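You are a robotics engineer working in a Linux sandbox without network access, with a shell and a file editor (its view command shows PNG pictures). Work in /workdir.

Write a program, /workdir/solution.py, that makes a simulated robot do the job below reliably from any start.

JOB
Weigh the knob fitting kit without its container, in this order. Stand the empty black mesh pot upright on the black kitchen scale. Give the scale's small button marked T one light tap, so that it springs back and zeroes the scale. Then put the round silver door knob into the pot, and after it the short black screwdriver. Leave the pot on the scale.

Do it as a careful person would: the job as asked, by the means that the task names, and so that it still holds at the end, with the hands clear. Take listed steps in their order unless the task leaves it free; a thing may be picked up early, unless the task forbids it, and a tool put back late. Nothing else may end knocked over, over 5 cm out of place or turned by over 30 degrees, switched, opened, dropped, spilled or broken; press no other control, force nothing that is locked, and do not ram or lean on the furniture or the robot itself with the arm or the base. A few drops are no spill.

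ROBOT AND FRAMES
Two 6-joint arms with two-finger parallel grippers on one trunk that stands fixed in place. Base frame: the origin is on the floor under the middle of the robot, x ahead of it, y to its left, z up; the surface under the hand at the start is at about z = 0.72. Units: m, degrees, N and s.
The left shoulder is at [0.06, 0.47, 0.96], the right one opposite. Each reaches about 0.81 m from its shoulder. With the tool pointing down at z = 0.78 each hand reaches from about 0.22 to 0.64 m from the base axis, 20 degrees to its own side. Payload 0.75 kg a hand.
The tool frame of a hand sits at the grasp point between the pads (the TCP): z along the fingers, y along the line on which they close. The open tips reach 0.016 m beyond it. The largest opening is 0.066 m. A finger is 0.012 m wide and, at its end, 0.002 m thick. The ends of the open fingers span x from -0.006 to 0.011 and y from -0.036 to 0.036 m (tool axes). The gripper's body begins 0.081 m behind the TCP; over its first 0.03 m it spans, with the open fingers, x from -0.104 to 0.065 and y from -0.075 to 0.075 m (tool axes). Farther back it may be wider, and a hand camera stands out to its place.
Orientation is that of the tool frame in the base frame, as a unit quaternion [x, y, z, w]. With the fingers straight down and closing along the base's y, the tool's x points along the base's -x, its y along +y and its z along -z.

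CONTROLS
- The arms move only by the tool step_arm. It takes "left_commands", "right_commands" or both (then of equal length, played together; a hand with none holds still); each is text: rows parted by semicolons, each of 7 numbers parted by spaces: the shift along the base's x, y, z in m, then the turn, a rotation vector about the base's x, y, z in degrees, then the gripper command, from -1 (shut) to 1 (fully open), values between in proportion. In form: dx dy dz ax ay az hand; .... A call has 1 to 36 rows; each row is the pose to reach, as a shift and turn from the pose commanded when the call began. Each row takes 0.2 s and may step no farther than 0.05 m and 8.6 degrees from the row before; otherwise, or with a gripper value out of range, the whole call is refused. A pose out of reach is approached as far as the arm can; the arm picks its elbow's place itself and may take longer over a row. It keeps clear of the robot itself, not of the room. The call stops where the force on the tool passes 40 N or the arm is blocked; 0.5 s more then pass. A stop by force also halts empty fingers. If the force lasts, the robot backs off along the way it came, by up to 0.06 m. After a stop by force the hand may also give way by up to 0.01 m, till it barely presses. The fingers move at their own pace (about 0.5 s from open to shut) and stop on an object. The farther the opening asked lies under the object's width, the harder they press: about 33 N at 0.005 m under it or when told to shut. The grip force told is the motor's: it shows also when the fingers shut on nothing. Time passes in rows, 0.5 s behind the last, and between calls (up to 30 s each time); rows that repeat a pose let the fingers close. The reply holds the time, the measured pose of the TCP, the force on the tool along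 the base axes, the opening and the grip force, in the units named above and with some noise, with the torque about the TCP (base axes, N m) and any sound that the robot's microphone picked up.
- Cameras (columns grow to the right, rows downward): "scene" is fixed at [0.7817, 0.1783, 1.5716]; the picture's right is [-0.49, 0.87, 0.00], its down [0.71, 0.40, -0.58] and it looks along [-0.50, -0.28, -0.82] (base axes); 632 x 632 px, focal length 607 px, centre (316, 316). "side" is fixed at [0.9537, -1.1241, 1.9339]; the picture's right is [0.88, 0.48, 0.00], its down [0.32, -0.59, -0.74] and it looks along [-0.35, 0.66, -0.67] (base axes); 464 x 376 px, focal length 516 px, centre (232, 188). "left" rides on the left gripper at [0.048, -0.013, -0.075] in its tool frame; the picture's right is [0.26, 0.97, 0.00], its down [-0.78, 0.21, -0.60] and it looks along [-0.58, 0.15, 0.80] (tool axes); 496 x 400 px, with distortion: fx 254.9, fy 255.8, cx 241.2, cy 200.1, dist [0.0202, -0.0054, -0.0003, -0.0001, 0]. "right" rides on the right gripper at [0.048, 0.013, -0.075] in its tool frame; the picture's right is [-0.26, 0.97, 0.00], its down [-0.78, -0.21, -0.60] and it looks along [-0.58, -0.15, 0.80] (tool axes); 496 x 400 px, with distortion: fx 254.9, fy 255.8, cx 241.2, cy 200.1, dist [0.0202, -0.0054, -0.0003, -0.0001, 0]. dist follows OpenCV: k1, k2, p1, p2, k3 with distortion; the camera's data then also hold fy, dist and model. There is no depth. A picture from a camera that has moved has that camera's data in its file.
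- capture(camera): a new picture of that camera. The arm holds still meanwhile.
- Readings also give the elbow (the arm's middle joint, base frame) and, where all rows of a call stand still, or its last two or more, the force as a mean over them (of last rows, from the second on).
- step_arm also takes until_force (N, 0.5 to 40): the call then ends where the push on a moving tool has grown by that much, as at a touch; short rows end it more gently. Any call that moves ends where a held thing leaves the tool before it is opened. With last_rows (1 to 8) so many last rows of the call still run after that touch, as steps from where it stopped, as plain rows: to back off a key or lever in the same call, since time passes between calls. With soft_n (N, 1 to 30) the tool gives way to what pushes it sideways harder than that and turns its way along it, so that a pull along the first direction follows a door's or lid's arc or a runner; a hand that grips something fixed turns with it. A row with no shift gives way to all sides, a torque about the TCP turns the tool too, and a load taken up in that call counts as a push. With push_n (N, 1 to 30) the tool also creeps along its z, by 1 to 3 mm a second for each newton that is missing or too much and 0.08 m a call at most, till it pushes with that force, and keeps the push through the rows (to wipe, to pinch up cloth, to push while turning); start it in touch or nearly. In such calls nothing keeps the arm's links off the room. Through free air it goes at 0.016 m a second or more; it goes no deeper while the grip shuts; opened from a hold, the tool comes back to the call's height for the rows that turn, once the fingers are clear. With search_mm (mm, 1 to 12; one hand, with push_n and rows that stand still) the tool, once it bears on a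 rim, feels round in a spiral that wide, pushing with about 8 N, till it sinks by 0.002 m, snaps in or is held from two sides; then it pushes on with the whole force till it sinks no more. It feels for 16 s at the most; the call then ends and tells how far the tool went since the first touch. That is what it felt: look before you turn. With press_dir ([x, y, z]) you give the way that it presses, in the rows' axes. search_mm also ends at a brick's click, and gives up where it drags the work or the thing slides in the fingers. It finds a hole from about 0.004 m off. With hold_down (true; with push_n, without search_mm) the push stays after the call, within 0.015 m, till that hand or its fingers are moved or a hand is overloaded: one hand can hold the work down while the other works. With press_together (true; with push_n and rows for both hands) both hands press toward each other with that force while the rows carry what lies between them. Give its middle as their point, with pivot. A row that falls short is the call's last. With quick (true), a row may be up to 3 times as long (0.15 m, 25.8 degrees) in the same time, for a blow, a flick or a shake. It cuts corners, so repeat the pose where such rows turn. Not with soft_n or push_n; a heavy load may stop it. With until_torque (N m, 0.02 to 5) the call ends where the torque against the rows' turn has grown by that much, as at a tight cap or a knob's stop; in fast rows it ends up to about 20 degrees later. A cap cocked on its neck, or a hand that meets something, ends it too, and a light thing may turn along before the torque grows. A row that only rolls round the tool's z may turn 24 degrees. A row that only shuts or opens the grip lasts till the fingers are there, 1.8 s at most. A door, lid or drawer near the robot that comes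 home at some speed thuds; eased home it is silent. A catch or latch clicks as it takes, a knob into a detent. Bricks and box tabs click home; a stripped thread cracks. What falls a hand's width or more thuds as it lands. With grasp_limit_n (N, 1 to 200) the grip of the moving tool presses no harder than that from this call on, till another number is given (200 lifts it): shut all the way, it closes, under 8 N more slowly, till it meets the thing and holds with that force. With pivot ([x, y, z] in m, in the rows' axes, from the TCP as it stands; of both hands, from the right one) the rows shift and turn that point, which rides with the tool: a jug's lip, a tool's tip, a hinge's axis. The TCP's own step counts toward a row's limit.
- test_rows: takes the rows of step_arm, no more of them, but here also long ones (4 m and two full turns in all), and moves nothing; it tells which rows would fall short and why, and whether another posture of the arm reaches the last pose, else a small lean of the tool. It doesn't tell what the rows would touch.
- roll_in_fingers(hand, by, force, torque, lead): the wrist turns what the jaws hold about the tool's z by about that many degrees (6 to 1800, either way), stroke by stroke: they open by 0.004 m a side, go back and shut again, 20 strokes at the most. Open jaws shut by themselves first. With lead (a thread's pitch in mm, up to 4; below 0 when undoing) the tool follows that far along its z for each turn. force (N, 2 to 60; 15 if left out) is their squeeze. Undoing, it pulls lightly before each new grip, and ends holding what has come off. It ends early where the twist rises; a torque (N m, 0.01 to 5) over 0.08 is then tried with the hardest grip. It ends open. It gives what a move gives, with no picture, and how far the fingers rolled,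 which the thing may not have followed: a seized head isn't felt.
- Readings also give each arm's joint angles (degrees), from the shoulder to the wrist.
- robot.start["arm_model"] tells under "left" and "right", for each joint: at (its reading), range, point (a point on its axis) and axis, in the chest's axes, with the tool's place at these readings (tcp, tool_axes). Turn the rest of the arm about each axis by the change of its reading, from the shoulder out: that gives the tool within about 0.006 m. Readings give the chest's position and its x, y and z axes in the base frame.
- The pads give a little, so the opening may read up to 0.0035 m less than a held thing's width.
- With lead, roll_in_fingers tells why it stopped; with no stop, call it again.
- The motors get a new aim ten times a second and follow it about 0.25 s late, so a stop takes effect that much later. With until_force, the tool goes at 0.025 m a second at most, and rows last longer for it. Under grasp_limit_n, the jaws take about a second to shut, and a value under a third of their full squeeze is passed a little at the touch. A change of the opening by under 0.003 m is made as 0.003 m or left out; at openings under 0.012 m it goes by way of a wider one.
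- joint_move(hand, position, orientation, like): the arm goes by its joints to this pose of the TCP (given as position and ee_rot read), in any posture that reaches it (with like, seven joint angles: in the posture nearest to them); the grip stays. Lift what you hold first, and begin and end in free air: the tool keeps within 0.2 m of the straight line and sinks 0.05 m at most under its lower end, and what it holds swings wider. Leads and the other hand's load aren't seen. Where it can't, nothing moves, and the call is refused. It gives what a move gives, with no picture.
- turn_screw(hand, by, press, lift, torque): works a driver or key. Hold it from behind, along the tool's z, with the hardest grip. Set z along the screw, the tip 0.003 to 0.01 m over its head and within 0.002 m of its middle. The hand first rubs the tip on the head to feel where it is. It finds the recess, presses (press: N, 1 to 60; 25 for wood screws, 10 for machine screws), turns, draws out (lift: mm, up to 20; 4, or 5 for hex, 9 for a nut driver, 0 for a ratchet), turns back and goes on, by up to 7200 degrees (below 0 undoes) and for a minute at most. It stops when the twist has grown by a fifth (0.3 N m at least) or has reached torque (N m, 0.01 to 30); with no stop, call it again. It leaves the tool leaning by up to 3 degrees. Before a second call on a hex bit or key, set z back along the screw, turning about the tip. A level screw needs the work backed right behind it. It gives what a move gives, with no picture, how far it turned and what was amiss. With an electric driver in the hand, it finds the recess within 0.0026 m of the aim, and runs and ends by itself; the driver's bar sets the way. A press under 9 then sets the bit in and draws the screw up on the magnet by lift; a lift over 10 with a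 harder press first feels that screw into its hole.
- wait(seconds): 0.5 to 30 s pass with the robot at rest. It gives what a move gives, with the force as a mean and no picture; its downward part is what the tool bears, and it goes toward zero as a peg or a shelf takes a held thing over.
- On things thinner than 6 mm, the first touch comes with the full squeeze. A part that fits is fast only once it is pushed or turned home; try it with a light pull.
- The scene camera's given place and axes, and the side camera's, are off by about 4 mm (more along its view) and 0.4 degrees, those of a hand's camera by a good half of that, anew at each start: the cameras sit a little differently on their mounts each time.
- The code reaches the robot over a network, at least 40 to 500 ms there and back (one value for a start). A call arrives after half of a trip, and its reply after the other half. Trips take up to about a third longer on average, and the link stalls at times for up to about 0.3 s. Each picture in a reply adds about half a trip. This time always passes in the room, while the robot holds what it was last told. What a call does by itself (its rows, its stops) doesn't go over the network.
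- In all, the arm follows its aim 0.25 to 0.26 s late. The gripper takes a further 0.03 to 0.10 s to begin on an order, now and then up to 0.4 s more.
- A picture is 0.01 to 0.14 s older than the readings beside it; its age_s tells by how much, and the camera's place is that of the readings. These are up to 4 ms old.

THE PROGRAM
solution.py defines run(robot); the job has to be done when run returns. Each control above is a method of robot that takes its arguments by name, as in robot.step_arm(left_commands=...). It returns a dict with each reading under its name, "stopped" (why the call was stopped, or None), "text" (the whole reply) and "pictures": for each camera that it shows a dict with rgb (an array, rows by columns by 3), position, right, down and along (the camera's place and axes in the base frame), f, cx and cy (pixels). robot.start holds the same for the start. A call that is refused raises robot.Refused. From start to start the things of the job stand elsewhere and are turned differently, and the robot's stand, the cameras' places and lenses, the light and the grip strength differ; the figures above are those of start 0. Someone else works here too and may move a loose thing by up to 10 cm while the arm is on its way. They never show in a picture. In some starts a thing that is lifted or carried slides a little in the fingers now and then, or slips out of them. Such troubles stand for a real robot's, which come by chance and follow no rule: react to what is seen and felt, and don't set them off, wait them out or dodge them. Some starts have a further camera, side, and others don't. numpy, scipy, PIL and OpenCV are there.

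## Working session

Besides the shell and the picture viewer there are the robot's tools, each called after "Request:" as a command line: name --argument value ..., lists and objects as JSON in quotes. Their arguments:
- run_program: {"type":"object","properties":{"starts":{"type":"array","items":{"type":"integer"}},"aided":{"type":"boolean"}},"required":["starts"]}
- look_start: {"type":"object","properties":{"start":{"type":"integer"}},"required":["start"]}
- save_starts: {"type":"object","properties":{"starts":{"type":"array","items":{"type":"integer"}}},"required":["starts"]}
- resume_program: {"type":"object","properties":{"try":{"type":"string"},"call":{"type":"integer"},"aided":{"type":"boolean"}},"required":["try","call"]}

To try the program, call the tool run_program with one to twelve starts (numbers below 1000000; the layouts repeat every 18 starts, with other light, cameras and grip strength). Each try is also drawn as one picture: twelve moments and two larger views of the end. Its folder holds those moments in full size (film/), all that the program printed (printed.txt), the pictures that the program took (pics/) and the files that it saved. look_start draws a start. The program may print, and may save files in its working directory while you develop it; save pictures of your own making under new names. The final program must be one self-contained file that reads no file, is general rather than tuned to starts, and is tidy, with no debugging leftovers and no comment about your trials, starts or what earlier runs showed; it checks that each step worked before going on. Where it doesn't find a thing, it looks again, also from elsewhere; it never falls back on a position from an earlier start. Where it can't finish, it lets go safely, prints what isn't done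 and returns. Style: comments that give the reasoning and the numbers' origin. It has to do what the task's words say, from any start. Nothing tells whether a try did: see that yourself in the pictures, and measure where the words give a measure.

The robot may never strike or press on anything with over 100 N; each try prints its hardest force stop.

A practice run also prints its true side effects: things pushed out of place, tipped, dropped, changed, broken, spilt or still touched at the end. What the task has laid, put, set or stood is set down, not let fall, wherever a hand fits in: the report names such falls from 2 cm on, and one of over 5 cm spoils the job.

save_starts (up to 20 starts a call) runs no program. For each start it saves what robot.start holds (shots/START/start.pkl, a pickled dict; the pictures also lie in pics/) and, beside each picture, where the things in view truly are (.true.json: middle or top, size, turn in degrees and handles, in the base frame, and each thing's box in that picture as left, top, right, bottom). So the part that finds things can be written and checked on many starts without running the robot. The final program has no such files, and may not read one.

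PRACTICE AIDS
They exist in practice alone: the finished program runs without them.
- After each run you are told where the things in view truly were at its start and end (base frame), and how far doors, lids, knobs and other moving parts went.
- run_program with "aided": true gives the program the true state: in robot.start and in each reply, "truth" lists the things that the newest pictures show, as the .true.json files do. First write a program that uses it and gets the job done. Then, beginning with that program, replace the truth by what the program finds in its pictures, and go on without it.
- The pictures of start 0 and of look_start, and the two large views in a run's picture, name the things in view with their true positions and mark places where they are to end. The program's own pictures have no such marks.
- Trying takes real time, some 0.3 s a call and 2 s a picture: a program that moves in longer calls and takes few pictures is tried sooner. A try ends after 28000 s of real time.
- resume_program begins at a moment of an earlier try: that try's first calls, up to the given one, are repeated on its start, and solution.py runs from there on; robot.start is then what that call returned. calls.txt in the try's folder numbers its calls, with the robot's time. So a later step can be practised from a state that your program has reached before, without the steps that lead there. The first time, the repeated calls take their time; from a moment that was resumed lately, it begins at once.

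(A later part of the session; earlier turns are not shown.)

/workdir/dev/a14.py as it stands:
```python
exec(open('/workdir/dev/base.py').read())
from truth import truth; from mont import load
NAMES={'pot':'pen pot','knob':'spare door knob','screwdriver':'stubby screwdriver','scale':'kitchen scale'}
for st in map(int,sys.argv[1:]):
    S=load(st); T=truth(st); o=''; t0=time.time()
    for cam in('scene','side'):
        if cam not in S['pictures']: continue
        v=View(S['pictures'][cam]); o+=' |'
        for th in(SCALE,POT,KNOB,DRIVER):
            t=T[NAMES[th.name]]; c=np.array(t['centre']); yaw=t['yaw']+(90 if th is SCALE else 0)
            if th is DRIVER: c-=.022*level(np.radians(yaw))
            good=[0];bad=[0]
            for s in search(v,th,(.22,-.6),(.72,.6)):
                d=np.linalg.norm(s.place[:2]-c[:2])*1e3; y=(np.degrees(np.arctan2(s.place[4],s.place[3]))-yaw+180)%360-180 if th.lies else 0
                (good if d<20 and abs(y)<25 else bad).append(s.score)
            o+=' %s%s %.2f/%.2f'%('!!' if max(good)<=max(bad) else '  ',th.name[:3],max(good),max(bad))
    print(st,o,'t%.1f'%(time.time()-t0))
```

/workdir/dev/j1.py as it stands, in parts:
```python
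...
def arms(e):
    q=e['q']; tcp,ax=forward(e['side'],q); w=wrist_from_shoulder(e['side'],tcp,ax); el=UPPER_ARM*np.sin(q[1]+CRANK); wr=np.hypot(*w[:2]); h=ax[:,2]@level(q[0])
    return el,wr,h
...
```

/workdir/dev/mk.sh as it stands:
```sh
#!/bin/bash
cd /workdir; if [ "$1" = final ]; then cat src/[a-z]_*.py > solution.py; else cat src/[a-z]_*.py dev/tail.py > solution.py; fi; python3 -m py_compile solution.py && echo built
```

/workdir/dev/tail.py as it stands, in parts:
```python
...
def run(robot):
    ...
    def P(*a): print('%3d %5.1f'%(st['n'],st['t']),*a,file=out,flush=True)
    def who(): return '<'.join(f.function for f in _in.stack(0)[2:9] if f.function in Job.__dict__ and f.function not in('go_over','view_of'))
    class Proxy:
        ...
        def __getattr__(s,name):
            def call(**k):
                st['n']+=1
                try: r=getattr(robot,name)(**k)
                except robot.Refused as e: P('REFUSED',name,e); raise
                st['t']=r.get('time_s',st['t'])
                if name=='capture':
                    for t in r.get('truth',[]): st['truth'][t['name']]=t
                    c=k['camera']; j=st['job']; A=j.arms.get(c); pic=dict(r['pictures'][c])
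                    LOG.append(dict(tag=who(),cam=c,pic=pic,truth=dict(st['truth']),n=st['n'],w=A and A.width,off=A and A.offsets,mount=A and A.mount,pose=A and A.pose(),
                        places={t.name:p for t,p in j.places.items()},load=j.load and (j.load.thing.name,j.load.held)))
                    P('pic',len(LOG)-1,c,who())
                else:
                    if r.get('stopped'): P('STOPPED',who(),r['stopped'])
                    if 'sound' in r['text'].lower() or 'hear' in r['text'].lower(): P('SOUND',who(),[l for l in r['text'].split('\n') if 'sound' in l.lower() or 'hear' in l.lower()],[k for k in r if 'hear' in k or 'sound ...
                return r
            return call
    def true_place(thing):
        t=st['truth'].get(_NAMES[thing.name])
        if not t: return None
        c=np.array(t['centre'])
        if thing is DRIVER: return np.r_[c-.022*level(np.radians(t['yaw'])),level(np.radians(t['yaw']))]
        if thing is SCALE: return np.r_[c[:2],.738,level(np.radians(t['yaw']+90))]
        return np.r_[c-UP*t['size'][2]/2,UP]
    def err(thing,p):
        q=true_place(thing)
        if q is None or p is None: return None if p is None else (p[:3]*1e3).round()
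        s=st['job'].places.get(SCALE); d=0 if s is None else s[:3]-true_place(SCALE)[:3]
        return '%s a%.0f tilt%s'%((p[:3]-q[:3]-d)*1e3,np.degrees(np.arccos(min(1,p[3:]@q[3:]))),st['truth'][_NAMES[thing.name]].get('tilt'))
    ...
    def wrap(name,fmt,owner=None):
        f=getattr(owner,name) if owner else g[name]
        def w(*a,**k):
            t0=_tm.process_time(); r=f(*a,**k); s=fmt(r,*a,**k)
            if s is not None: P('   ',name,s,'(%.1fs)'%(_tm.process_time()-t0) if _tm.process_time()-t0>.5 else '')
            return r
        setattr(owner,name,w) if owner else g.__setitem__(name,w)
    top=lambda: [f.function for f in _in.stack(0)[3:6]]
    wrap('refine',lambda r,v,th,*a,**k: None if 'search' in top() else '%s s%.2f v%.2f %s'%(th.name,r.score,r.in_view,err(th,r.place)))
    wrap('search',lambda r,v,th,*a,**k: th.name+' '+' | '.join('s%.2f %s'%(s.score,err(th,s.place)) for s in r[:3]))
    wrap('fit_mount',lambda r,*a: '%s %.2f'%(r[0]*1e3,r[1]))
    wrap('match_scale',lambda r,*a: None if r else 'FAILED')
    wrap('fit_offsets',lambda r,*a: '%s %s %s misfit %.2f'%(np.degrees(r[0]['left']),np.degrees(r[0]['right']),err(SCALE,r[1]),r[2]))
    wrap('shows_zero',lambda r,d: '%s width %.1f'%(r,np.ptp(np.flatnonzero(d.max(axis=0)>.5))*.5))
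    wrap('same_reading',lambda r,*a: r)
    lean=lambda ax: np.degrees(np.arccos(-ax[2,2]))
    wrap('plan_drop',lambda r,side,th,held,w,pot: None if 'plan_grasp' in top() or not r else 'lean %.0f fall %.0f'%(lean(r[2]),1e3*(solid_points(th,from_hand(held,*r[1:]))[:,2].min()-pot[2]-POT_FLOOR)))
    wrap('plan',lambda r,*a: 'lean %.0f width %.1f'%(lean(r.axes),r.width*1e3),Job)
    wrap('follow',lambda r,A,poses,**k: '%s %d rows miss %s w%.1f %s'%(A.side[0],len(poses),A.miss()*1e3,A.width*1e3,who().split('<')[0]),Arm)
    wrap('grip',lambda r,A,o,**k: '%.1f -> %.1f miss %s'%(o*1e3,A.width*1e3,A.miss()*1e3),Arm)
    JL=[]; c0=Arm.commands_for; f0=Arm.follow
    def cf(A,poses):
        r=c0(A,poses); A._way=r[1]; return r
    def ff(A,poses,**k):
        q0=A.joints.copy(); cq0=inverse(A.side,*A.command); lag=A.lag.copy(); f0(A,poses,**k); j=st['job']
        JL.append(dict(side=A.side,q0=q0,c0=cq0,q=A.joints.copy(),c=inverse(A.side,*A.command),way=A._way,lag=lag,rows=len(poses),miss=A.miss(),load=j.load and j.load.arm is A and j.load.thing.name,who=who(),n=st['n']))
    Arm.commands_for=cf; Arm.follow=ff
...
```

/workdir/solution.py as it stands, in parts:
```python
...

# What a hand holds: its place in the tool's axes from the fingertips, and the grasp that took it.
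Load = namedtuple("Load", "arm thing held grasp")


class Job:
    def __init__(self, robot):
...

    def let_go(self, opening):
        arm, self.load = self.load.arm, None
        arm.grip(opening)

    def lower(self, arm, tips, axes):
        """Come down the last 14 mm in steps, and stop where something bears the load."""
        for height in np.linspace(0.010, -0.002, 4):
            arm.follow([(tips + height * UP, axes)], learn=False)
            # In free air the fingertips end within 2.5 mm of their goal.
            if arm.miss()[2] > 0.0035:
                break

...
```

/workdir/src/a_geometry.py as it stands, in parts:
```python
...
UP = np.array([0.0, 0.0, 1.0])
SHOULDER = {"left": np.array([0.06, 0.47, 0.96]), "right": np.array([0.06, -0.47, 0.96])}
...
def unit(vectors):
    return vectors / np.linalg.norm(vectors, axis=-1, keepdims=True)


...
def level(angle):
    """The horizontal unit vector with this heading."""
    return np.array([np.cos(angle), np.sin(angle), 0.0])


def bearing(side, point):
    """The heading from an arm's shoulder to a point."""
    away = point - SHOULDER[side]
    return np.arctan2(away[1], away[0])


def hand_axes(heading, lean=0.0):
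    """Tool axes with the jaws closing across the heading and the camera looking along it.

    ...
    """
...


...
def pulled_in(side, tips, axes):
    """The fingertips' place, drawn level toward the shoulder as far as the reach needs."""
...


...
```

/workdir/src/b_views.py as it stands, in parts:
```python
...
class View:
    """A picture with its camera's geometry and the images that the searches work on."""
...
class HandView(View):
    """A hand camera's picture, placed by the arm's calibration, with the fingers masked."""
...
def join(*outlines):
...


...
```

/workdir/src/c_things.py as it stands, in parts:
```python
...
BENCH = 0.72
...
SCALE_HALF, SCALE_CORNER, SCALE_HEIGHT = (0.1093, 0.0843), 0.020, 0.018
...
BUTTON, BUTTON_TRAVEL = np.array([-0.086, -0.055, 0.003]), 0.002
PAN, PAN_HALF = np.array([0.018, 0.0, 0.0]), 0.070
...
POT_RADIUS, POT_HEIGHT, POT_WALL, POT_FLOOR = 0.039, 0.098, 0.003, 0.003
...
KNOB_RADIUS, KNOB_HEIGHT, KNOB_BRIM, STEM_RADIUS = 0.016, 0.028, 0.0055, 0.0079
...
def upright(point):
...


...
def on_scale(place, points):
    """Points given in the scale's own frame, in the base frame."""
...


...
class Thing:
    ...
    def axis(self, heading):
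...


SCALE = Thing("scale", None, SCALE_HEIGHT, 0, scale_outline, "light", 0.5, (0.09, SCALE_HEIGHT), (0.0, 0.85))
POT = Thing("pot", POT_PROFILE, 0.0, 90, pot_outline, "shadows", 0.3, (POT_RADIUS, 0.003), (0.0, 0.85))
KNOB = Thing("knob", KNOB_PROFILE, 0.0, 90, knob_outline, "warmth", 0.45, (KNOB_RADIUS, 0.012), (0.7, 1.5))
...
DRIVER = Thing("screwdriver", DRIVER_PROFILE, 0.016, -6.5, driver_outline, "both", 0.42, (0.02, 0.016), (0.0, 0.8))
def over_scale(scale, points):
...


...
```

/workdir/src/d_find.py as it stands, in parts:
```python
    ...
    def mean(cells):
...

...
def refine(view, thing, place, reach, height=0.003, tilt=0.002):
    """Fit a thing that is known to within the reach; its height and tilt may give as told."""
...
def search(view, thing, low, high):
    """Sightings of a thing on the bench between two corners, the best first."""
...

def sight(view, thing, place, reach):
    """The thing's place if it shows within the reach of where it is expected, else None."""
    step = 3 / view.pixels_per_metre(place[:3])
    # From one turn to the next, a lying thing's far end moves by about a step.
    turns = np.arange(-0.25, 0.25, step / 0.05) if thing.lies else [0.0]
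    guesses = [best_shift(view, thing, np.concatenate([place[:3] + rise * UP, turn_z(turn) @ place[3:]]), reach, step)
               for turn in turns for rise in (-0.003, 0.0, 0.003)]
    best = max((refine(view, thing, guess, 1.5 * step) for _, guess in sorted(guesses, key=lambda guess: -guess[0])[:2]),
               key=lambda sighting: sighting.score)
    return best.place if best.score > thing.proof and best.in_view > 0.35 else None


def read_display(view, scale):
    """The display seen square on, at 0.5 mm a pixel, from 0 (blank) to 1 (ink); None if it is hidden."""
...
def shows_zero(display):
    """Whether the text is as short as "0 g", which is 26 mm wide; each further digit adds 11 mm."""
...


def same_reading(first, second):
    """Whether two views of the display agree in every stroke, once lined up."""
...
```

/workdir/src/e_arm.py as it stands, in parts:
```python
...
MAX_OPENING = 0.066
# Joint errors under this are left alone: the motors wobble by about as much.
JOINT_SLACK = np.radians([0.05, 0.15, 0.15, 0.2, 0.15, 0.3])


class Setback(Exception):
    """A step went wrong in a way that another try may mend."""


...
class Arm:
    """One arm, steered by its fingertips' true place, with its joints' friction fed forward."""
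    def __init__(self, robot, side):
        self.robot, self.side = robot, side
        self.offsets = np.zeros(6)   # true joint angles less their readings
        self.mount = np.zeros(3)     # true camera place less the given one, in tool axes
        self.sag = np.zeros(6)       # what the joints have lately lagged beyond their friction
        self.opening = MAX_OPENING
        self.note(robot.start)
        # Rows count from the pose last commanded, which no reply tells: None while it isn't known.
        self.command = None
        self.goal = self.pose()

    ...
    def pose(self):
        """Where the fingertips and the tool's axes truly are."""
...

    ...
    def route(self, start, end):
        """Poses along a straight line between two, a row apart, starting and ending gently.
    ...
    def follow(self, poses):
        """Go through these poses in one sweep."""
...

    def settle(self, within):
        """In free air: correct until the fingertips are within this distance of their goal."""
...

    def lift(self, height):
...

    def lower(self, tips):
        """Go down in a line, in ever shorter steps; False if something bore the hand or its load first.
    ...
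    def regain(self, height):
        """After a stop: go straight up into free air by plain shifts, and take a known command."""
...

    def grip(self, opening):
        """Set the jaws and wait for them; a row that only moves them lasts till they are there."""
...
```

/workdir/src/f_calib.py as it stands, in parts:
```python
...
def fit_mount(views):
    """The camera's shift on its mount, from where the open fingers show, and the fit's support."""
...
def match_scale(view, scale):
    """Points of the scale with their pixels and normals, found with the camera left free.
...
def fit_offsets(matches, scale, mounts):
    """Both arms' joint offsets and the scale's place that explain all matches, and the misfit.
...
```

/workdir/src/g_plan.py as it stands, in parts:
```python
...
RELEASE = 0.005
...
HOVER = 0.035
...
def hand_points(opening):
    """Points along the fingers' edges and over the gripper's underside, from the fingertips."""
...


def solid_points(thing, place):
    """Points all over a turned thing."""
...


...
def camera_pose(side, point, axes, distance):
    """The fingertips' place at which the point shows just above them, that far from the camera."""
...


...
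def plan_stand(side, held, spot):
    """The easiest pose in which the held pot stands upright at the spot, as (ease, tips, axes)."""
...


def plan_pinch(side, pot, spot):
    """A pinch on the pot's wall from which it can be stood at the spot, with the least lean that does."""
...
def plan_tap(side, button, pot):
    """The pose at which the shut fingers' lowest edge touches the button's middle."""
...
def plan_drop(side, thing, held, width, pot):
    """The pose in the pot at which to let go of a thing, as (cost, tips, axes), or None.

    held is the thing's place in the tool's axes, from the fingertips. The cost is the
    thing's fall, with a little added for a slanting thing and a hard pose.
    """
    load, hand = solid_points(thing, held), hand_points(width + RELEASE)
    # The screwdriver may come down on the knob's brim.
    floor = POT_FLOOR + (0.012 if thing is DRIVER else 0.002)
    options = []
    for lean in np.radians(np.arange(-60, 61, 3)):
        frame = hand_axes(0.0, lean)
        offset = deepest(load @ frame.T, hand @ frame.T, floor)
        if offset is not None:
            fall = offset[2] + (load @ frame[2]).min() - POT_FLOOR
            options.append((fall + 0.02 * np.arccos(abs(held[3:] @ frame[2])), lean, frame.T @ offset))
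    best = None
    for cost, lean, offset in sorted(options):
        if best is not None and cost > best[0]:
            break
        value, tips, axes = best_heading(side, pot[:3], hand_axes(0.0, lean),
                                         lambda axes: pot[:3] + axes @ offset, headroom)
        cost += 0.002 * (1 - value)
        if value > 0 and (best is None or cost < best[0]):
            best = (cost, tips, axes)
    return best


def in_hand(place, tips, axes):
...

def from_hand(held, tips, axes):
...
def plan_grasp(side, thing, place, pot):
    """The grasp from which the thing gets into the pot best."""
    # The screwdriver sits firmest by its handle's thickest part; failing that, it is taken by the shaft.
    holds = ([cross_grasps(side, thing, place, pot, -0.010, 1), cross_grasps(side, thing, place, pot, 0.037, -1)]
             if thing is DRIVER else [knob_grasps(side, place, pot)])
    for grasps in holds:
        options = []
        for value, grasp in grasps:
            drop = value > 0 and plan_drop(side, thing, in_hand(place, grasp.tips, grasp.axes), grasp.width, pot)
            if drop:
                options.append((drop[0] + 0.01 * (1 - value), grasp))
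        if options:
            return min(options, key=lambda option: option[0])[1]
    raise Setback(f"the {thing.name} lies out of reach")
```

```bash
cd /workdir && python3 - <<'E'
def sub(f,a,b,n=1):
    s=open(f).read(); assert s.count(a)>=1,(f,a); open(f,'w').write(s.replace(a,b) if n==0 else s.replace(a,b,n))
sub('src/g_plan.py','''    # The screwdriver may come down on the knob's brim.
    floor = POT_FLOOR + (0.012 if thing is DRIVER else 0.002)
''','''    # The knob may be anywhere under the screwdriver.
    floor = POT_FLOOR + (KNOB_HEIGHT if thing is DRIVER else 0.002)
''')
sub('src/g_plan.py','fall + 0.02 * np.arccos','fall + 0.01 * np.arccos')
sub('src/g_plan.py','cost += 0.002 * (1 - value)','cost += 0.003 * (1 - value)')
sub('src/g_plan.py','drop[0] + 0.01 * (1 - value)','drop[0] + 0.015 * (1 - value)')
sub('src/e_arm.py','''        self.opening = MAX_OPENING
        self.note''','''        self.opening = MAX_OPENING
        self.load = None
        self.note''')
sub('src/e_arm.py','''class Setback(Exception):''','''# What a hand holds: its place in the tool's axes from the fingertips, and the grasp that took it.
Load = namedtuple("Load", "thing held grasp")


class Setback(Exception):''')
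sub('src/e_arm.py','''JOINT_SLACK = np.radians([0.05, 0.15, 0.15, 0.2, 0.15, 0.3])

''','''JOINT_SLACK = np.radians([0.05, 0.15, 0.15, 0.2, 0.15, 0.3])
''')
s=open('src/e_arm.py').read()
s+='''
    def let_go(self, opening):
        self.load = None
        self.grip(opening)

    def check_load(self):
        """The thinnest thing, the pot's mesh, holds the jaws 2 mm apart."""
        if self.load and self.width < 0.001:
            name, self.load = self.load.thing.name, None
            raise Setback(f"the {name} slipped out of the hand")
'''
open('src/e_arm.py','w').write(s)
E
cat > src/h_job.py <<'E'


# ---------------------------------------------------------------- the job

# Corners of the part of the bench that the arms can reach.
AREA = (0.22, -0.6), (0.72, 0.6)
# On the way, hand and load pass 3 cm over the highest thing, which is the pot on the scale.
CLEAR = BENCH + SCALE_HEIGHT + POT_HEIGHT + 0.03
# A hand waits to its own side, out of the other's way and out of the fixed cameras' view of
# the bench. Its camera then faces the middle of the bench.
PARK = {"left": (np.array([0.38, 0.40, 0.965]), hand_axes(np.radians(-70))),
        "right": (np.array([0.38, -0.40, 0.965]), hand_axes(np.radians(70)))}
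TRIES = 6


def best_places(views, thing, least):
    """The likeliest places of a thing on the bench in these views."""
    sightings = [sighting for view in views for sighting in search(view, thing, *AREA) if sighting.score > least
                 and (thing is SCALE or not over_scale(view.scale, sighting.place[:3]))]
    return [sighting.place for sighting in sorted(sightings, key=lambda sighting: -sighting.score)[:3]]


def follow_thing(grasp, old, new):
    """The grasp, shifted and turned as the thing is from its old place to its new one."""
    turn = Rotation.from_rotvec(np.cross(old[3:], new[3:]) * UP).as_matrix()
    return grasp._replace(tips=new[:3] + turn @ (grasp.tips - old[:3]), axes=turn @ grasp.axes)


class Job:
    def __init__(self, robot):
        self.robot = robot
        self.arms = {side: Arm(robot, side) for side in SHOULDER}
        self.fixed_cameras = [name for name in robot.start["pictures"] if name not in SHOULDER]
        self.scale = None     # where the scale was last seen
        self.pot = None       # where the pot was last seen on it
        self.display = None   # what the scale showed after the last step
        self.taps = 0

    # ------------------------------------------------------------ moving

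    def free_arm(self, point):
        """The nearer of the arms that hold nothing."""
        return min((arm for arm in self.arms.values() if not arm.load),
                   key=lambda arm: np.linalg.norm(point[:3] - SHOULDER[arm.side]))

    def other(self, arm):
        return self.arms["left" if arm.side == "right" else "right"]

    def travel(self, arm, tips, axes, within=0.01):
        """Go up, over everything and down to a pose; the other arm makes way first."""
        self.park(self.other(arm))
        self.go_over(arm, tips, axes)
        arm.settle(within)

    def go_over(self, arm, tips, axes):
        points, floor = hand_points(arm.opening), CLEAR
        if arm.load:
            points = np.concatenate([points, solid_points(arm.load.thing, arm.load.held)])
            if arm.load.thing is POT:
                # The pot is carried low, so that it comes to no harm if it slips.
                floor = BENCH + 0.045

        def raised(tips, axes):
            height = max(tips[2], floor - (points @ axes[2]).min())
            return pulled_in(arm.side, np.array([*tips[:2], height]), axes), axes

        first, last = raised(*arm.goal), raised(tips, axes)
        arm.follow(arm.route(arm.goal, first) + [raised(*pose) for pose in arm.route(first, last)]
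                   + arm.route(last, (tips, axes)))

    def park(self, arm):
        if arm.command is None:
            arm.regain(CLEAR + 0.07)
        if not np.array_equal(arm.goal[0], PARK[arm.side][0]):
            self.go_over(arm, *PARK[arm.side])

    # ------------------------------------------------------------ looking

    def look(self, camera):
        picture, arm = self.robot.capture(camera=camera)["pictures"][camera], self.arms.get(camera)
        view = HandView(picture, camera, arm.width, arm.offsets, arm.mount) if arm else View(picture)
        view.scale = self.scale
        return view

    def view_of(self, arm, point, axes, distance):
        """Take an empty hand's camera to where it shows the point from that distance."""
        arm.opening = MAX_OPENING
        self.travel(arm, camera_pose(arm.side, point, axes, distance), axes)
        return self.look(arm.side)

    def leads(self, thing):
        """Places where a thing may be: first what the fixed cameras show, then what the hands' do."""
        for arm in self.arms.values():
            self.park(arm)
        # Small things fill few pixels of the fixed cameras, so fainter signs are followed up too.
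        yield from best_places([self.look(name) for name in self.fixed_cameras], thing, 0.75 * thing.proof)
        for y in (0.25, 0.05, 0.42, -0.05, -0.25, -0.42):
            point = np.array([0.47, y, BENCH])
            view = self.view_of(self.free_arm(point), point, hand_axes(0.0, -0.1), 0.33)
            yield from best_places([view], thing, thing.proof)

    def calibrate(self):
        """Find the scale, and learn from its looks where each hand truly is for given readings."""
        for scale in self.leads(SCALE):
            matches = []
            for arm in self.arms.values():
                found = self.study_scale(arm, scale)
                if len(found) < 2:
                    break
                matches += found
            else:
                offsets, scale, misfit = fit_offsets(matches, scale, {side: arm.mount for side, arm in self.arms.items()})
                # A true fit leaves about 0.3 pixels.
                if misfit < 1.0:
                    for arm in self.arms.values():
                        arm.offsets = offsets[arm.side]
                    self.scale = scale
                    return
        raise Setback("the scale is nowhere to be seen")

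    def study_scale(self, arm, scale):
        """Fit the camera's mount, and match the scale in two views with the wrist bent differently."""
        self.park(arm)
        arm.grip(MAX_OPENING)
        views, matches = [self.look(arm.side)], []
        heading = bearing(arm.side, scale[:3])
        distance = np.linalg.norm(scale[:2] - SHOULDER[arm.side][:2])
        # How far short of the scale the fingertips are, their height over the bench, the lean and the turn.
        for back, height, lean, turn in ((0.11, 0.205, 0, 0), (0.15, 0.155, 25, 0),
                                         (0.10, 0.22, 10, 25), (0.10, 0.22, 10, -25)):
            axes = hand_axes(heading + np.radians(turn), np.radians(lean))
            tips = np.array([*scale[:2], BENCH + height]) - max(back, distance - 0.56) * level(heading)
            self.travel(arm, pulled_in(arm.side, tips, axes), axes)
            views.append(self.look(arm.side))
            if len(views) > 2:
                arm.mount, support = fit_mount(views)
                matches = [match_scale(view.place(arm.offsets, arm.mount), scale) for view in views[1:]]
                matches = [match for match in matches if match and support > 0.5]
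                if len(matches) >= 2:
                    break
        return matches

    def scale_views(self, arm):
        """Views of the display and of what stands on the pan, from several sides."""
        for turn, lean in np.radians([(0, 10), (25, 20), (-25, 20)]):
            middle = on_scale(self.scale, np.array([-0.035, 0.0, 0.035]))
            yield self.view_of(arm, middle, hand_axes(bearing(arm.side, middle) + turn, lean), 0.28)

    def inspect(self, arm):
        """Note where the scale stands and where the pot stands on it, and return what the scale shows."""
        display = None
        for view in self.scale_views(arm):
            scale = sight(view, SCALE, self.scale, 0.01)
            if scale is None:
                scale = next(iter(best_places([view], SCALE, SCALE.proof)), None)
            if scale is None:
                continue
            self.scale = view.scale = scale
            display = read_display(view, scale)
            self.pot = sight(view, POT, upright(on_scale(scale, PAN)), PAN_HALF - POT_RADIUS / 2, height=0.0005)
            if display is not None and self.pot is not None:
                return display
        raise Setback("the scale can't be read" if display is None else "the pot doesn't stand on the scale")

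    def still_there(self, arm, thing, place):
        """Whether the waiting hand sees a thing in its place: the working hand's load hides it."""
        return sight(self.look(self.other(arm).side), thing, place, 0.006) is not None

    # ------------------------------------------------------------ taking

    def spot(self):
        """Where the pot is to stand: in the pan's middle, or as near it as the left arm can fill it well."""
        middle = on_scale(self.scale, PAN)
        toward = (SHOULDER["left"] - middle) * [1, 1, 0]
        return middle + np.clip(np.linalg.norm(toward) - 0.63, 0.0, 0.025) * unit(toward)

    def close_in(self, thing, place):
        """Follow a lead until the open hand hovers over the thing: (arm, grasp, place), or None."""
        known = None
        for _ in range(4):
            arm = self.free_arm(place)
            middle = np.array([*place[:2], BENCH + (POT_HEIGHT / 2 if thing is POT else thing.blob[1])])
            view = self.view_of(arm, middle, hand_axes(bearing(arm.side, middle), 0.1), 0.26)
            seen = sight(view, thing, place, 0.02)
            if seen is None:
                # It may have been moved; what shows at a picture's edge is first looked at squarely.
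                place = next(iter(best_places([view], thing, thing.proof)), None)
                if place is None:
                    return None
                continue
            place = seen
            grasp = plan_pinch(arm.side, place, self.spot()) if thing is POT else plan_grasp(arm.side, thing, place, self.pot)
            arm.opening = grasp.opening
            self.travel(arm, grasp.tips + HOVER * UP, grasp.axes, 0.004)
            seen = sight(self.look(arm.side), thing, place, 0.01)
            if seen is not None:
                return arm, follow_thing(grasp, place, seen), seen
            # A thing seen twice in one place from afar hasn't moved: the hand only hides or shades it.
            if known is not None and np.linalg.norm(place[:3] - known[:3]) < 0.004:
                return arm, grasp, place
            known = place
        return None

    def take(self, thing):
        """Find a thing and lift it, unless a hand holds it already; returns that arm."""
        for arm in self.arms.values():
            if arm.load and arm.load.thing is thing:
                return arm
        found = next(filter(None, (self.close_in(thing, place) for place in self.leads(thing))), None)
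        if found is None:
            raise Setback(f"the {thing.name} is nowhere to be seen")
        arm, grasp, place = found
        arm.follow([(grasp.tips + HOVER * UP, grasp.axes)])
        if not arm.lower(grasp.tips):
            raise Setback(f"the fingers met something over the {thing.name}")
        arm.settle(0.0025)
        arm.grip(0.0)
        # The pads give by up to 3.5 mm.
        if not max(grasp.width - 0.006, 0.001) < arm.width < grasp.width + 0.005:
            arm.grip(grasp.opening)
            raise Setback(f"the fingers missed the {thing.name}")
        arm.load = Load(thing, in_hand(place, grasp.tips, grasp.axes), grasp)
        arm.lift(0.02)
        arm.check_load()
        return arm

    # ------------------------------------------------------------ the steps

    def stand_pot(self):
        arm = self.take(POT)
        _, tips, axes = plan_stand(arm.side, arm.load.held, self.spot())
        self.travel(arm, tips + 0.03 * UP, axes, 0.004)
        self.still_there(arm, SCALE, self.scale)
        arm.check_load()
        # The goal lies 3 mm low, so that the pot touches down even if the hand ends high.
        arm.lower(tips - 0.003 * UP)
        arm.let_go(arm.load.grasp.opening)
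        arm.lift(HOVER)
        self.display = self.inspect(arm)
        if shows_zero(self.display):
            raise Setback("the scale doesn't bear the pot")

    def tap(self, arm):
        """Give the button one short dip of the shut fingers; tells whether it clicked."""
        button = on_scale(self.scale, BUTTON)
        tips, axes = plan_tap(arm.side, button, self.pot)
        arm.opening = 0.0
        self.travel(arm, tips + 0.03 * UP, axes, 0.004)
        scale = sight(self.look(arm.side), SCALE, self.scale, 0.01)
        if scale is None:
            raise Setback("the button doesn't show where it was")
        tips = tips + on_scale(scale, BUTTON) - button
        arm.follow(arm.route(arm.goal, (tips + 0.009 * UP, axes)))
        arm.settle(0.0015)
        # The arm gives 1 mm for 2 N, so 3.5 mm beyond the button's travel are a push of about 7 N.
        depth = BUTTON_TRAVEL + 0.0035 + 0.001 * self.taps
        self.taps += 1
        arm.follow([(tips + height * UP, axes) for height in (0.005, 0.001, -depth / 2, -depth, -depth, 0.006, 0.02)])
        return "click" in arm.heard

    def zero_scale(self):
        arm = self.free_arm(on_scale(self.scale, BUTTON))
        # Before it taps again, a second look makes sure that the last tap didn't take.
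        if self.taps:
            self.display = self.inspect(arm)
            if shows_zero(self.display):
                return
        clicked = self.tap(arm)
        # The scale takes up to 2 s to zero.
        self.robot.wait(seconds=1.0)
        before, self.display = self.display, self.inspect(arm)
        if not (shows_zero(self.display) or clicked and not same_reading(before, self.display)):
            raise Setback("the scale doesn't show zero")

    def put_in(self, thing):
        arm = self.take(thing)
        drop = plan_drop(arm.side, thing, arm.load.held, arm.width, self.pot)
        if drop is None:
            raise Setback(f"the {thing.name} can't be got into the pot")
        _, tips, axes = drop
        # The load's lowest end enters through the middle of the rim, from 2 cm over it.
        load = solid_points(thing, from_hand(arm.load.held, tips, axes))
        lowest = load[load[:, 2] < load[:, 2].min() + 0.006]
        entry = tips + self.pot[:3] + (POT_HEIGHT + 0.02) * UP - [*lowest[:, :2].mean(axis=0), lowest[:, 2].min()]
        entry = pulled_in(arm.side, entry, axes)
        self.travel(arm, entry, axes, 0.004)
        self.still_there(arm, POT, self.pot)
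        if thing is KNOB:
            sight(self.look(arm.side), POT, self.pot, 0.01)
        arm.check_load()
        if not arm.lower(tips) and arm.goal[0][2] > entry[2] - 0.045:
            raise Setback(f"the {thing.name} came down on the pot's rim")
        self.look(self.other(arm).side)
        arm.let_go(arm.width + RELEASE)
        arm.follow(arm.route(arm.goal, (entry, axes)))
        before, self.display = self.display, self.inspect(arm)
        if same_reading(before, self.display):
            raise Setback(f"the scale doesn't bear the {thing.name}")

    def attempt(self, step):
        """Try a step until it has worked; tells what kept it from working, or None."""
        for _ in range(TRIES):
            try:
                for arm in self.arms.values():
                    if arm.command is None:
                        arm.regain(CLEAR + 0.07)
                    if arm.width < 0.001:
                        arm.load = None
                return step()
            except (Setback, self.robot.Refused) as setback:
                trouble = str(setback)
        return trouble

    def finish(self):
        """Put back what a hand still holds, and take both hands clear."""
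        for arm in self.arms.values():
            if arm.load:
                grasp = arm.load.grasp
                self.travel(arm, grasp.tips + HOVER * UP, grasp.axes)
                arm.lower(grasp.tips)
                arm.let_go(grasp.opening)
            self.park(arm)


def run(robot):
    job = Job(robot)
    steps = [("finding the scale", job.calibrate), ("standing the pot on the scale", job.stand_pot),
             ("zeroing the scale", job.zero_scale), ("putting the knob in", lambda: job.put_in(KNOB)),
             ("putting the screwdriver in", lambda: job.put_in(DRIVER))]
    for number, (_, step) in enumerate(steps):
        trouble = job.attempt(step)
        if trouble:
            print(f"Not done: {', '.join(name for name, _ in steps[number:])} ({trouble}).")
            break
    trouble = job.attempt(job.finish)
    if trouble:
        print(f"Not done: taking the hands clear ({trouble}).")
E
python3 - <<'E'
def sub(f,a,b,n=1):
    s=open(f).read(); assert s.count(a)>=1,(f,a); open(f,'w').write(s.replace(a,b) if n==0 else s.replace(a,b,n))
sub('/workdir/src/d_find.py','''def sight(view, thing, place, reach):
    """The thing's place if it shows within the reach of where it is expected, else None."""''','''def sight(view, thing, place, reach, height=0.003):
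    """The thing's place if it shows within the reach and the height of where it is expected, else None."""''')
sub('/workdir/src/d_find.py','for rise in (-0.003, 0.0, 0.003)]','for rise in (-height, 0.0, height)]')
sub('/workdir/src/d_find.py','''    best = max((refine(view, thing, guess, 1.5 * step) for _, guess in sorted(guesses, key=lambda guess: -guess[0])[:2]),
               key=lambda sighting: sighting.score)''','''    guesses.sort(key=lambda guess: -guess[0])
    best = max((refine(view, thing, guess, 1.5 * step, height) for _, guess in guesses[:2]),
               key=lambda sighting: sighting.score)''')
f='/workdir/dev/tail.py'
sub(f,"places={t.name:p for t,p in j.places.items()},load=j.load and (j.load.thing.name,j.load.held)))","places=dict(scale=j.scale,pot=j.pot),load=A and A.load and (A.load.thing.name,A.load.held),\n                        loads={s:(B.load.thing.name,B.load.held,B.pose()) for s,B in j.arms.items() if B.load}))")
sub(f,"not in('go_over','view_of'))","not in('go_over','view_of','look','attempt'))")
sub(f,"_in.stack(0)[2:9]","_in.stack(0)[2:12]")
sub(f,"s=st['job'].places.get(SCALE); d=0 if s is None else s[:3]-true_place(SCALE)[:3]","d=st.get('d',0)")
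sub(f,"level(np.radians(t['yaw'])),level(np.radians(t['yaw']))]","level(np.radians(t['yaw'])),DRIVER.axis(np.radians(t['yaw']))]")
sub(f,"    wrap('fit_offsets',","    wrap('fit_offsets',lambda r,*a: st.update(d=r[1][:3]-true_place(SCALE)[:3]) if true_place(SCALE) is not None else None)\n    wrap('fit_offsets',")
sub(f,"err(SCALE,r[1]),r[2]))","st.get('d',0)*1e3,r[2]))")
sub(f,"    wrap('plan',lambda r,*a: 'lean %.0f width %.1f'%(lean(r.axes),r.width*1e3),Job)\n","    for n in('plan_grasp','plan_pinch'): wrap(n,lambda r,*a: 'lean %.0f width %.1f'%(lean(r.axes),r.width*1e3))\n    wrap('lower',lambda r,*a: None if r else 'STALL',Arm)\n    wrap('still_there',lambda r,*a: r,Job)\n")
sub(f,"r=c0(A,poses); A._way=r[1]; return r","r=c0(A,poses); A._wanted=r[1]; return r")
sub(f,"lag=A.lag.copy(); f0","lag=A.sag.copy(); f0")
sub(f,"way=A._way,lag=lag","wanted=A._wanted,sag=lag")
sub(f,"load=j.load and j.load.arm is A and j.load.thing.name","load=A.load and A.load.thing.name")
sub(f,"if 'sound' in r['text'].lower() or 'hear' in r['text'].lower(): P('SOUND',who(),[l for l in r['text'].split('\\n') if 'sound' in l.lower() or 'hear' in l.lower()],[k for k in r if 'hear' in k or 'sound' in k],r.get('heard'))","if r.get('heard'): P('SOUND',who(),r.get('heard'))")
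sub(f,"    wrap('refine',lambda r,v,th,*a,**k: None if 'search' in top() else '%s s%.2f v%.2f %s'%(th.name,r.score,r.in_view,err(th,r.place)))\n",
"    RS=[]\n    wrap('refine',lambda r,*a,**k: RS.append(r))\n    def sg(r,v,th,*a,**k):\n        b=max(RS[-2:],key=lambda s:s.score); return '%s%s s%.2f v%.2f %s'%('NONE ' if r is None else '',th.name,b.score,b.in_view,err(th,b.place))\n    wrap('sight',sg)\n")
E
dev/mk.sh; export OMP_NUM_THREADS=1; sed -i 's/^t0=time.time()//' dev/a14.py; (python3 dev/a14.py 0 1 2 3 4 5 6 7 8 > /tmp/a.txt) & python3 dev/a14.py 9 10 11 12 13 14 15 16 17 > /tmp/b.txt; wait; cat /tmp/a.txt /tmp/b.txt
```

```text
built
0  |   sca 1.00/0.49   pot 0.91/0.17   kno 0.70/0.40   scr 0.70/0.61 |   sca 0.98/0.66   pot 0.73/0.22   kno 0.56/0.56 !!scr 0.50/0.54 t5.8
1  |   sca 1.00/0.61   pot 1.00/0.17   kno 0.77/0.23   scr 0.79/0.59 |   sca 0.82/0.55   pot 0.90/0.24   kno 0.48/0.48   scr 0.54/0.50 t6.2
2  |   sca 0.89/0.56   pot 1.00/0.17   kno 0.77/0.00   scr 0.60/0.55 |   sca 1.00/0.54   pot 0.92/0.34   kno 0.80/0.00   scr 0.67/0.59 t5.5
3  |   sca 0.99/0.61   pot 0.99/0.19   kno 0.90/0.27 !!scr 0.61/0.62 |   sca 1.00/0.61   pot 0.88/0.33   kno 0.76/0.45   scr 0.77/0.42 t5.9
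4  |   sca 1.00/0.57   pot 0.98/0.17   kno 0.86/0.35   scr 0.77/0.58 |   sca 1.00/0.50   pot 0.67/0.19   kno 0.86/0.49   scr 0.61/0.60 t6.1
5  |   sca 1.00/0.53   pot 0.99/0.19   kno 0.76/0.40   scr 0.79/0.60 |   sca 0.93/0.53   pot 0.82/0.18   kno 0.70/0.43 !!scr 0.51/0.60 t6.6
6  |   sca 0.97/0.45   pot 1.00/0.12   kno 0.93/0.18   scr 0.69/0.54 |   sca 0.99/0.61   pot 0.82/0.41   kno 0.76/0.72 !!scr 0.55/0.66 t5.8
7  |   sca 0.88/0.55   pot 1.00/0.18   kno 0.70/0.45   scr 0.76/0.44 |   sca 0.99/0.54   pot 0.95/0.26   kno 0.74/0.27 !!scr 0.56/0.57 t6.0
8  |   sca 1.00/0.62   pot 0.99/0.16   kno 0.91/0.15 !!scr 0.58/0.64 |   sca 0.96/0.59   pot 0.92/0.20   kno 0.67/0.55   scr 0.75/0.56 t6.0
9  |   sca 1.00/0.48   pot 1.00/0.18   kno 0.90/0.17   scr 0.62/0.56 |   sca 1.00/0.48   pot 0.83/0.20   kno 0.73/0.54   scr 0.70/0.53 t5.6
10  |   sca 0.89/0.54   pot 1.00/0.16   kno 0.59/0.00   scr 0.72/0.46 |   sca 0.99/0.61   pot 0.69/0.31 !!kno 0.61/0.67   scr 0.73/0.57 t5.4
11  |   sca 0.86/0.55   pot 1.00/0.16 !!kno 0.00/0.00   scr 0.68/0.45 |   sca 1.00/0.54   pot 0.78/0.25   kno 0.81/0.00   scr 0.75/0.60 t5.3
12  |   sca 0.90/0.46   pot 1.00/0.15   kno 0.90/0.18   scr 0.64/0.43 |   sca 0.97/0.56   pot 0.96/0.21   kno 0.70/0.59   scr 0.72/0.51 t6.1
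13  |   sca 1.00/0.56   pot 0.96/0.16   kno 0.89/0.21   scr 0.85/0.61 |   sca 0.99/0.64   pot 0.94/0.16   kno 0.87/0.39   scr 0.70/0.59 t5.9
14  |   sca 1.00/0.54   pot 0.93/0.12   kno 0.83/0.19   scr 0.66/0.61 |   sca 0.90/0.46   pot 0.84/0.22   kno 0.89/0.42   scr 0.65/0.57 t5.6
15  |   sca 1.00/0.37   pot 0.99/0.24   kno 0.83/0.21 !!scr 0.61/0.64 |   sca 0.92/0.54   pot 0.80/0.21   kno 0.59/0.46   scr 0.53/0.48 t5.6
16  |   sca 0.86/0.52   pot 0.90/0.27   kno 0.78/0.40   scr 0.69/0.53 |   sca 0.98/0.62   pot 0.79/0.21   kno 0.85/0.29   scr 0.61/0.52 t6.1
17  |   sca 1.00/0.55   pot 0.94/0.16   kno 0.57/0.49   scr 0.83/0.42 |   sca 0.98/0.59   pot 0.92/0.22   kno 0.82/0.29   scr 0.58/0.52 t6.4
```

Request:
run_program --starts '[10,16,6,11]' --aided true

```text
start 10: the program ran to its end; ended at 304 s after 149 calls; force stops 0; side effects: none; picture: runs/011_start10/film.png
truly, at the start (base frame, m): pen pot middle [0.487, -0.345, 0.769], turned 76.0 degrees; kitchen scale pan top [0.468, -0.05, 0.738], turned -90.0 degrees; kitchen scale tare button middle [0.364, -0.105, 0.739], slid to -0.0 (shut 0.0, open 0.002); spare door knob middle [0.346, 0.167, 0.734], turned -121.0 degrees; stubby screwdriver middle [0.495, 0.099, 0.736], turned 42.0 degrees; kitchen scale middle [0.45, -0.05, 0.729], turned -90.0 degrees; padded batten middle [0.75, -0.265, 0.743], turned -89.0 degrees; left door release clip middle [0.772, -0.565, 0.812], turned to -0.0 degrees (shut 0.0, open 16.0)
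truly, at the end (base frame, m): pen pot middle [0.454, -0.034, 0.787], turned 50.0 degrees; kitchen scale pan top [0.468, -0.05, 0.738], turned -90.0 degrees; kitchen scale tare button middle [0.364, -0.105, 0.739], slid to -0.0 (shut 0.0, open 0.002); spare door knob middle [0.451, -0.041, 0.756], turned -63.0 degrees; stubby screwdriver middle [0.495, 0.099, 0.736], turned 42.0 degrees; screwdriver reverse button middle [0.658, 0.457, 0.763], slid to -0.0 (shut 0.0, open 0.003); screwdriver forward button middle [0.654, 0.479, 0.763], slid to -0.0 (shut 0.0, open 0.003); cordless screwdriver middle [0.662, 0.435, 0.741], turned 10.0 degrees; screwdriver battery middle [0.675, 0.36, 0.741], turned 10.0 degrees; screwdriver bit holder middle [0.646, 0.529, 0.741], turned to -0.0 degrees (shut 0.0, open 360.0); kitchen scale middle [0.45, -0.05, 0.729], turned -90.0 degrees
truly, parts that move: kitchen scale tare button slides from 0 (shut) to 2 (open) mm: -0 at the start, -0 to -0 on the way, -0 at the end; left door release clip turns from 0 (shut) to 16 (open) degrees: -0 at the start, -0 to -0 on the way, -0 at the end; screwdriver reverse button slides from 0 (shut) to 3 (open) mm: -0 at the start, -0 to -0 on the way, -0 at the end; screwdriver forward button slides from 0 (shut) to 3 (open) mm: -0 at the start, -0 to -0 on the way, -0 at the end; screwdriver bit holder turns from 0 (shut) to 360 (open) degrees: 0 at the start, 0 to 0 on the way, -0 at the end; lower left door holder turns from 0 (shut) to 19 (open) degrees: 18 at the start, 18 to 18 on the way, 18 at the end
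Not done: putting the screwdriver in (the screwdriver lies out of reach).

start 16: the program ran to its end; ended at 102 s after 61 calls; force stops 0; side effects: none; picture: runs/011_start16/film.png
truly, at the start (base frame, m): pen pot middle [0.559, -0.325, 0.769], turned 151.0 degrees; kitchen scale pan top [0.518, -0.05, 0.738], turned -90.0 degrees; kitchen scale tare button middle [0.414, -0.105, 0.739], slid to -0.0 (shut 0.0, open 0.002); spare door knob middle [0.511, 0.211, 0.734], turned 131.0 degrees; stubby screwdriver middle [0.583, 0.291, 0.736], turned 154.0 degrees; kitchen scale middle [0.5, -0.05, 0.729], turned -90.0 degrees
truly, at the end (base frame, m): pen pot middle [0.505, -0.029, 0.787], turned 165.0 degrees; kitchen scale pan top [0.518, -0.05, 0.738], turned -90.0 degrees; kitchen scale tare button middle [0.414, -0.105, 0.739], slid to -0.0 (shut 0.0, open 0.002); spare door knob middle [0.511, 0.211, 0.734], turned 131.0 degrees; stubby screwdriver middle [0.583, 0.291, 0.736], turned 154.0 degrees; screwdriver reverse button middle [0.707, 0.458, 0.763], slid to -0.0 (shut 0.0, open 0.003); screwdriver forward button middle [0.704, 0.48, 0.763], slid to -0.0 (shut 0.0, open 0.003); cordless screwdriver middle [0.711, 0.436, 0.741], turned 8.0 degrees; screwdriver bit holder middle [0.697, 0.53, 0.741], turned to 0.0 degrees (shut 0.0, open 360.0); screwdriver battery middle [0.721, 0.36, 0.741], turned 8.0 degrees; kitchen scale middle [0.5, -0.05, 0.729], turned -90.0 degrees
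truly, parts that move: kitchen scale tare button slides from 0 (shut) to 2 (open) mm: -0 at the start, -0 to -0 on the way, -0 at the end; screwdriver reverse button slides from 0 (shut) to 3 (open) mm: -0 at the start, -0 to -0 on the way, -0 at the end; screwdriver forward button slides from 0 (shut) to 3 (open) mm: -0 at the start, -0 to -0 on the way, -0 at the end; screwdriver bit holder turns from 0 (shut) to 360 (open) degrees: 0 at the start, 0 to 0 on the way, 0 at the end; left door release clip turns from 0 (shut) to 16 (open) degrees: -0 at the start, -0 to -0 on the way, -0 at the end
Not done: zeroing the scale, putting the knob in, putting the screwdriver in (the button doesn't show where it was).

start 6: the program ran to its end; ended at 205 s after 123 calls; force stops 0; side effects: none; picture: runs/011_start6/film.png
truly, at the start (base frame, m): pen pot middle [0.435, -0.363, 0.769], turned -102.0 degrees; kitchen scale pan top [0.418, -0.05, 0.738], turned -90.0 degrees; kitchen scale tare button middle [0.314, -0.105, 0.739], slid to -0.0 (shut 0.0, open 0.002); spare door knob middle [0.375, 0.152, 0.734], turned -43.0 degrees; stubby screwdriver middle [0.439, 0.142, 0.736], turned 77.0 degrees; kitchen scale middle [0.4, -0.05, 0.729], turned -90.0 degrees
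truly, at the end (base frame, m): pen pot middle [0.419, -0.055, 0.787], turned -67.0 degrees; kitchen scale pan top [0.418, -0.05, 0.738], turned -90.0 degrees; kitchen scale tare button middle [0.314, -0.105, 0.739], slid to -0.0 (shut 0.0, open 0.002); spare door knob middle [0.431, -0.069, 0.756], turned -5.0 degrees; stubby screwdriver middle [0.418, -0.057, 0.788], turned 66.0 degrees; screwdriver reverse button middle [0.607, 0.458, 0.763], slid to -0.0 (shut 0.0, open 0.003); screwdriver forward button middle [0.604, 0.48, 0.763], slid to -0.0 (shut 0.0, open 0.003); cordless screwdriver middle [0.611, 0.436, 0.741], turned 8.0 degrees; screwdriver battery middle [0.621, 0.36, 0.741], turned 8.0 degrees; screwdriver bit holder middle [0.597, 0.53, 0.741], turned to 0.0 degrees (shut 0.0, open 360.0); left door release clip middle [0.722, -0.565, 0.812], turned to -0.0 degrees (shut 0.0, open 16.0); padded batten middle [0.7, -0.265, 0.743], turned -89.0 degrees; kitchen scale middle [0.4, -0.05, 0.729], turned -90.0 degrees; left door panel middle [0.696, -0.175, 0.78], turned 1.0 degrees
truly, parts that move: kitchen scale tare button slides from 0 (shut) to 2 (open) mm: -0 at the start, -0 to -0 on the way, -0 at the end; screwdriver reverse button slides from 0 (shut) to 3 (open) mm: -0 at the start, -0 to -0 on the way, -0 at the end; screwdriver forward button slides from 0 (shut) to 3 (open) mm: -0 at the start, -0 to -0 on the way, -0 at the end; screwdriver bit holder turns from 0 (shut) to 360 (open) degrees: 0 at the start, 0 to 0 on the way, 0 at the end; left door release clip turns from 0 (shut) to 16 (open) degrees: -0 at the start, -0 to -0 on the way, -0 at the end

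start 11: the program ran to its end; ended at 337 s after 190 calls; force stops 2, the hardest at 40 N; side effects: none; picture: runs/011_start11/film.png
truly, at the start (base frame, m): pen pot middle [0.421, -0.263, 0.769], turned 0.0 degrees; kitchen scale pan top [0.468, 0.0, 0.738], turned -90.0 degrees; kitchen scale tare button middle [0.364, -0.055, 0.739], slid to -0.0 (shut 0.0, open 0.002); spare door knob middle [0.549, 0.124, 0.734], turned -77.0 degrees; stubby screwdriver middle [0.53, 0.248, 0.736], turned -85.0 degrees; kitchen scale middle [0.45, 0.0, 0.729], turned -90.0 degrees
truly, at the end (base frame, m): pen pot middle [0.473, 0.0, 0.787], turned -30.0 degrees; kitchen scale pan top [0.468, 0.0, 0.738], turned -90.0 degrees; kitchen scale tare button middle [0.364, -0.055, 0.739], slid to -0.0 (shut 0.0, open 0.002); spare door knob middle [0.472, -0.006, 0.756], turned -80.0 degrees; stubby screwdriver middle [0.53, 0.248, 0.736], turned -85.0 degrees; screwdriver reverse button middle [0.663, 0.507, 0.763], slid to -0.0 (shut 0.0, open 0.003); screwdriver forward button middle [0.657, 0.528, 0.763], slid to -0.0 (shut 0.0, open 0.003); cordless screwdriver middle [0.668, 0.485, 0.741], turned 14.0 degrees; screwdriver battery middle [0.687, 0.411, 0.741], turned 14.0 degrees; screwdriver bit holder middle [0.645, 0.577, 0.741], turned to -0.0 degrees (shut 0.0, open 360.0)
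truly, parts that move: kitchen scale tare button slides from 0 (shut) to 2 (open) mm: -0 at the start, -0 to -0 on the way, -0 at the end; screwdriver bit holder turns from 0 (shut) to 360 (open) degrees: 0 at the start, 0 to 0 on the way, -0 at the end; left door release clip turns from 0 (shut) to 16 (open) degrees: -0 at the start, -0 to -0 on the way, -0 at the end; screwdriver reverse button slides from 0 (shut) to 3 (open) mm: -0 at the start, -0 to 0.1 on the way, -0 at the end; screwdriver forward button slides from 0 (shut) to 3 (open) mm: -0 at the start, -0 to -0 on the way, -0 at the end; lower left door holder turns from 0 (shut) to 19 (open) degrees: 18 at the start, 18 to 18 on the way, 18 at the end
Not done: putting the knob in, putting the screwdriver in (the knob is nowhere to be seen).
```

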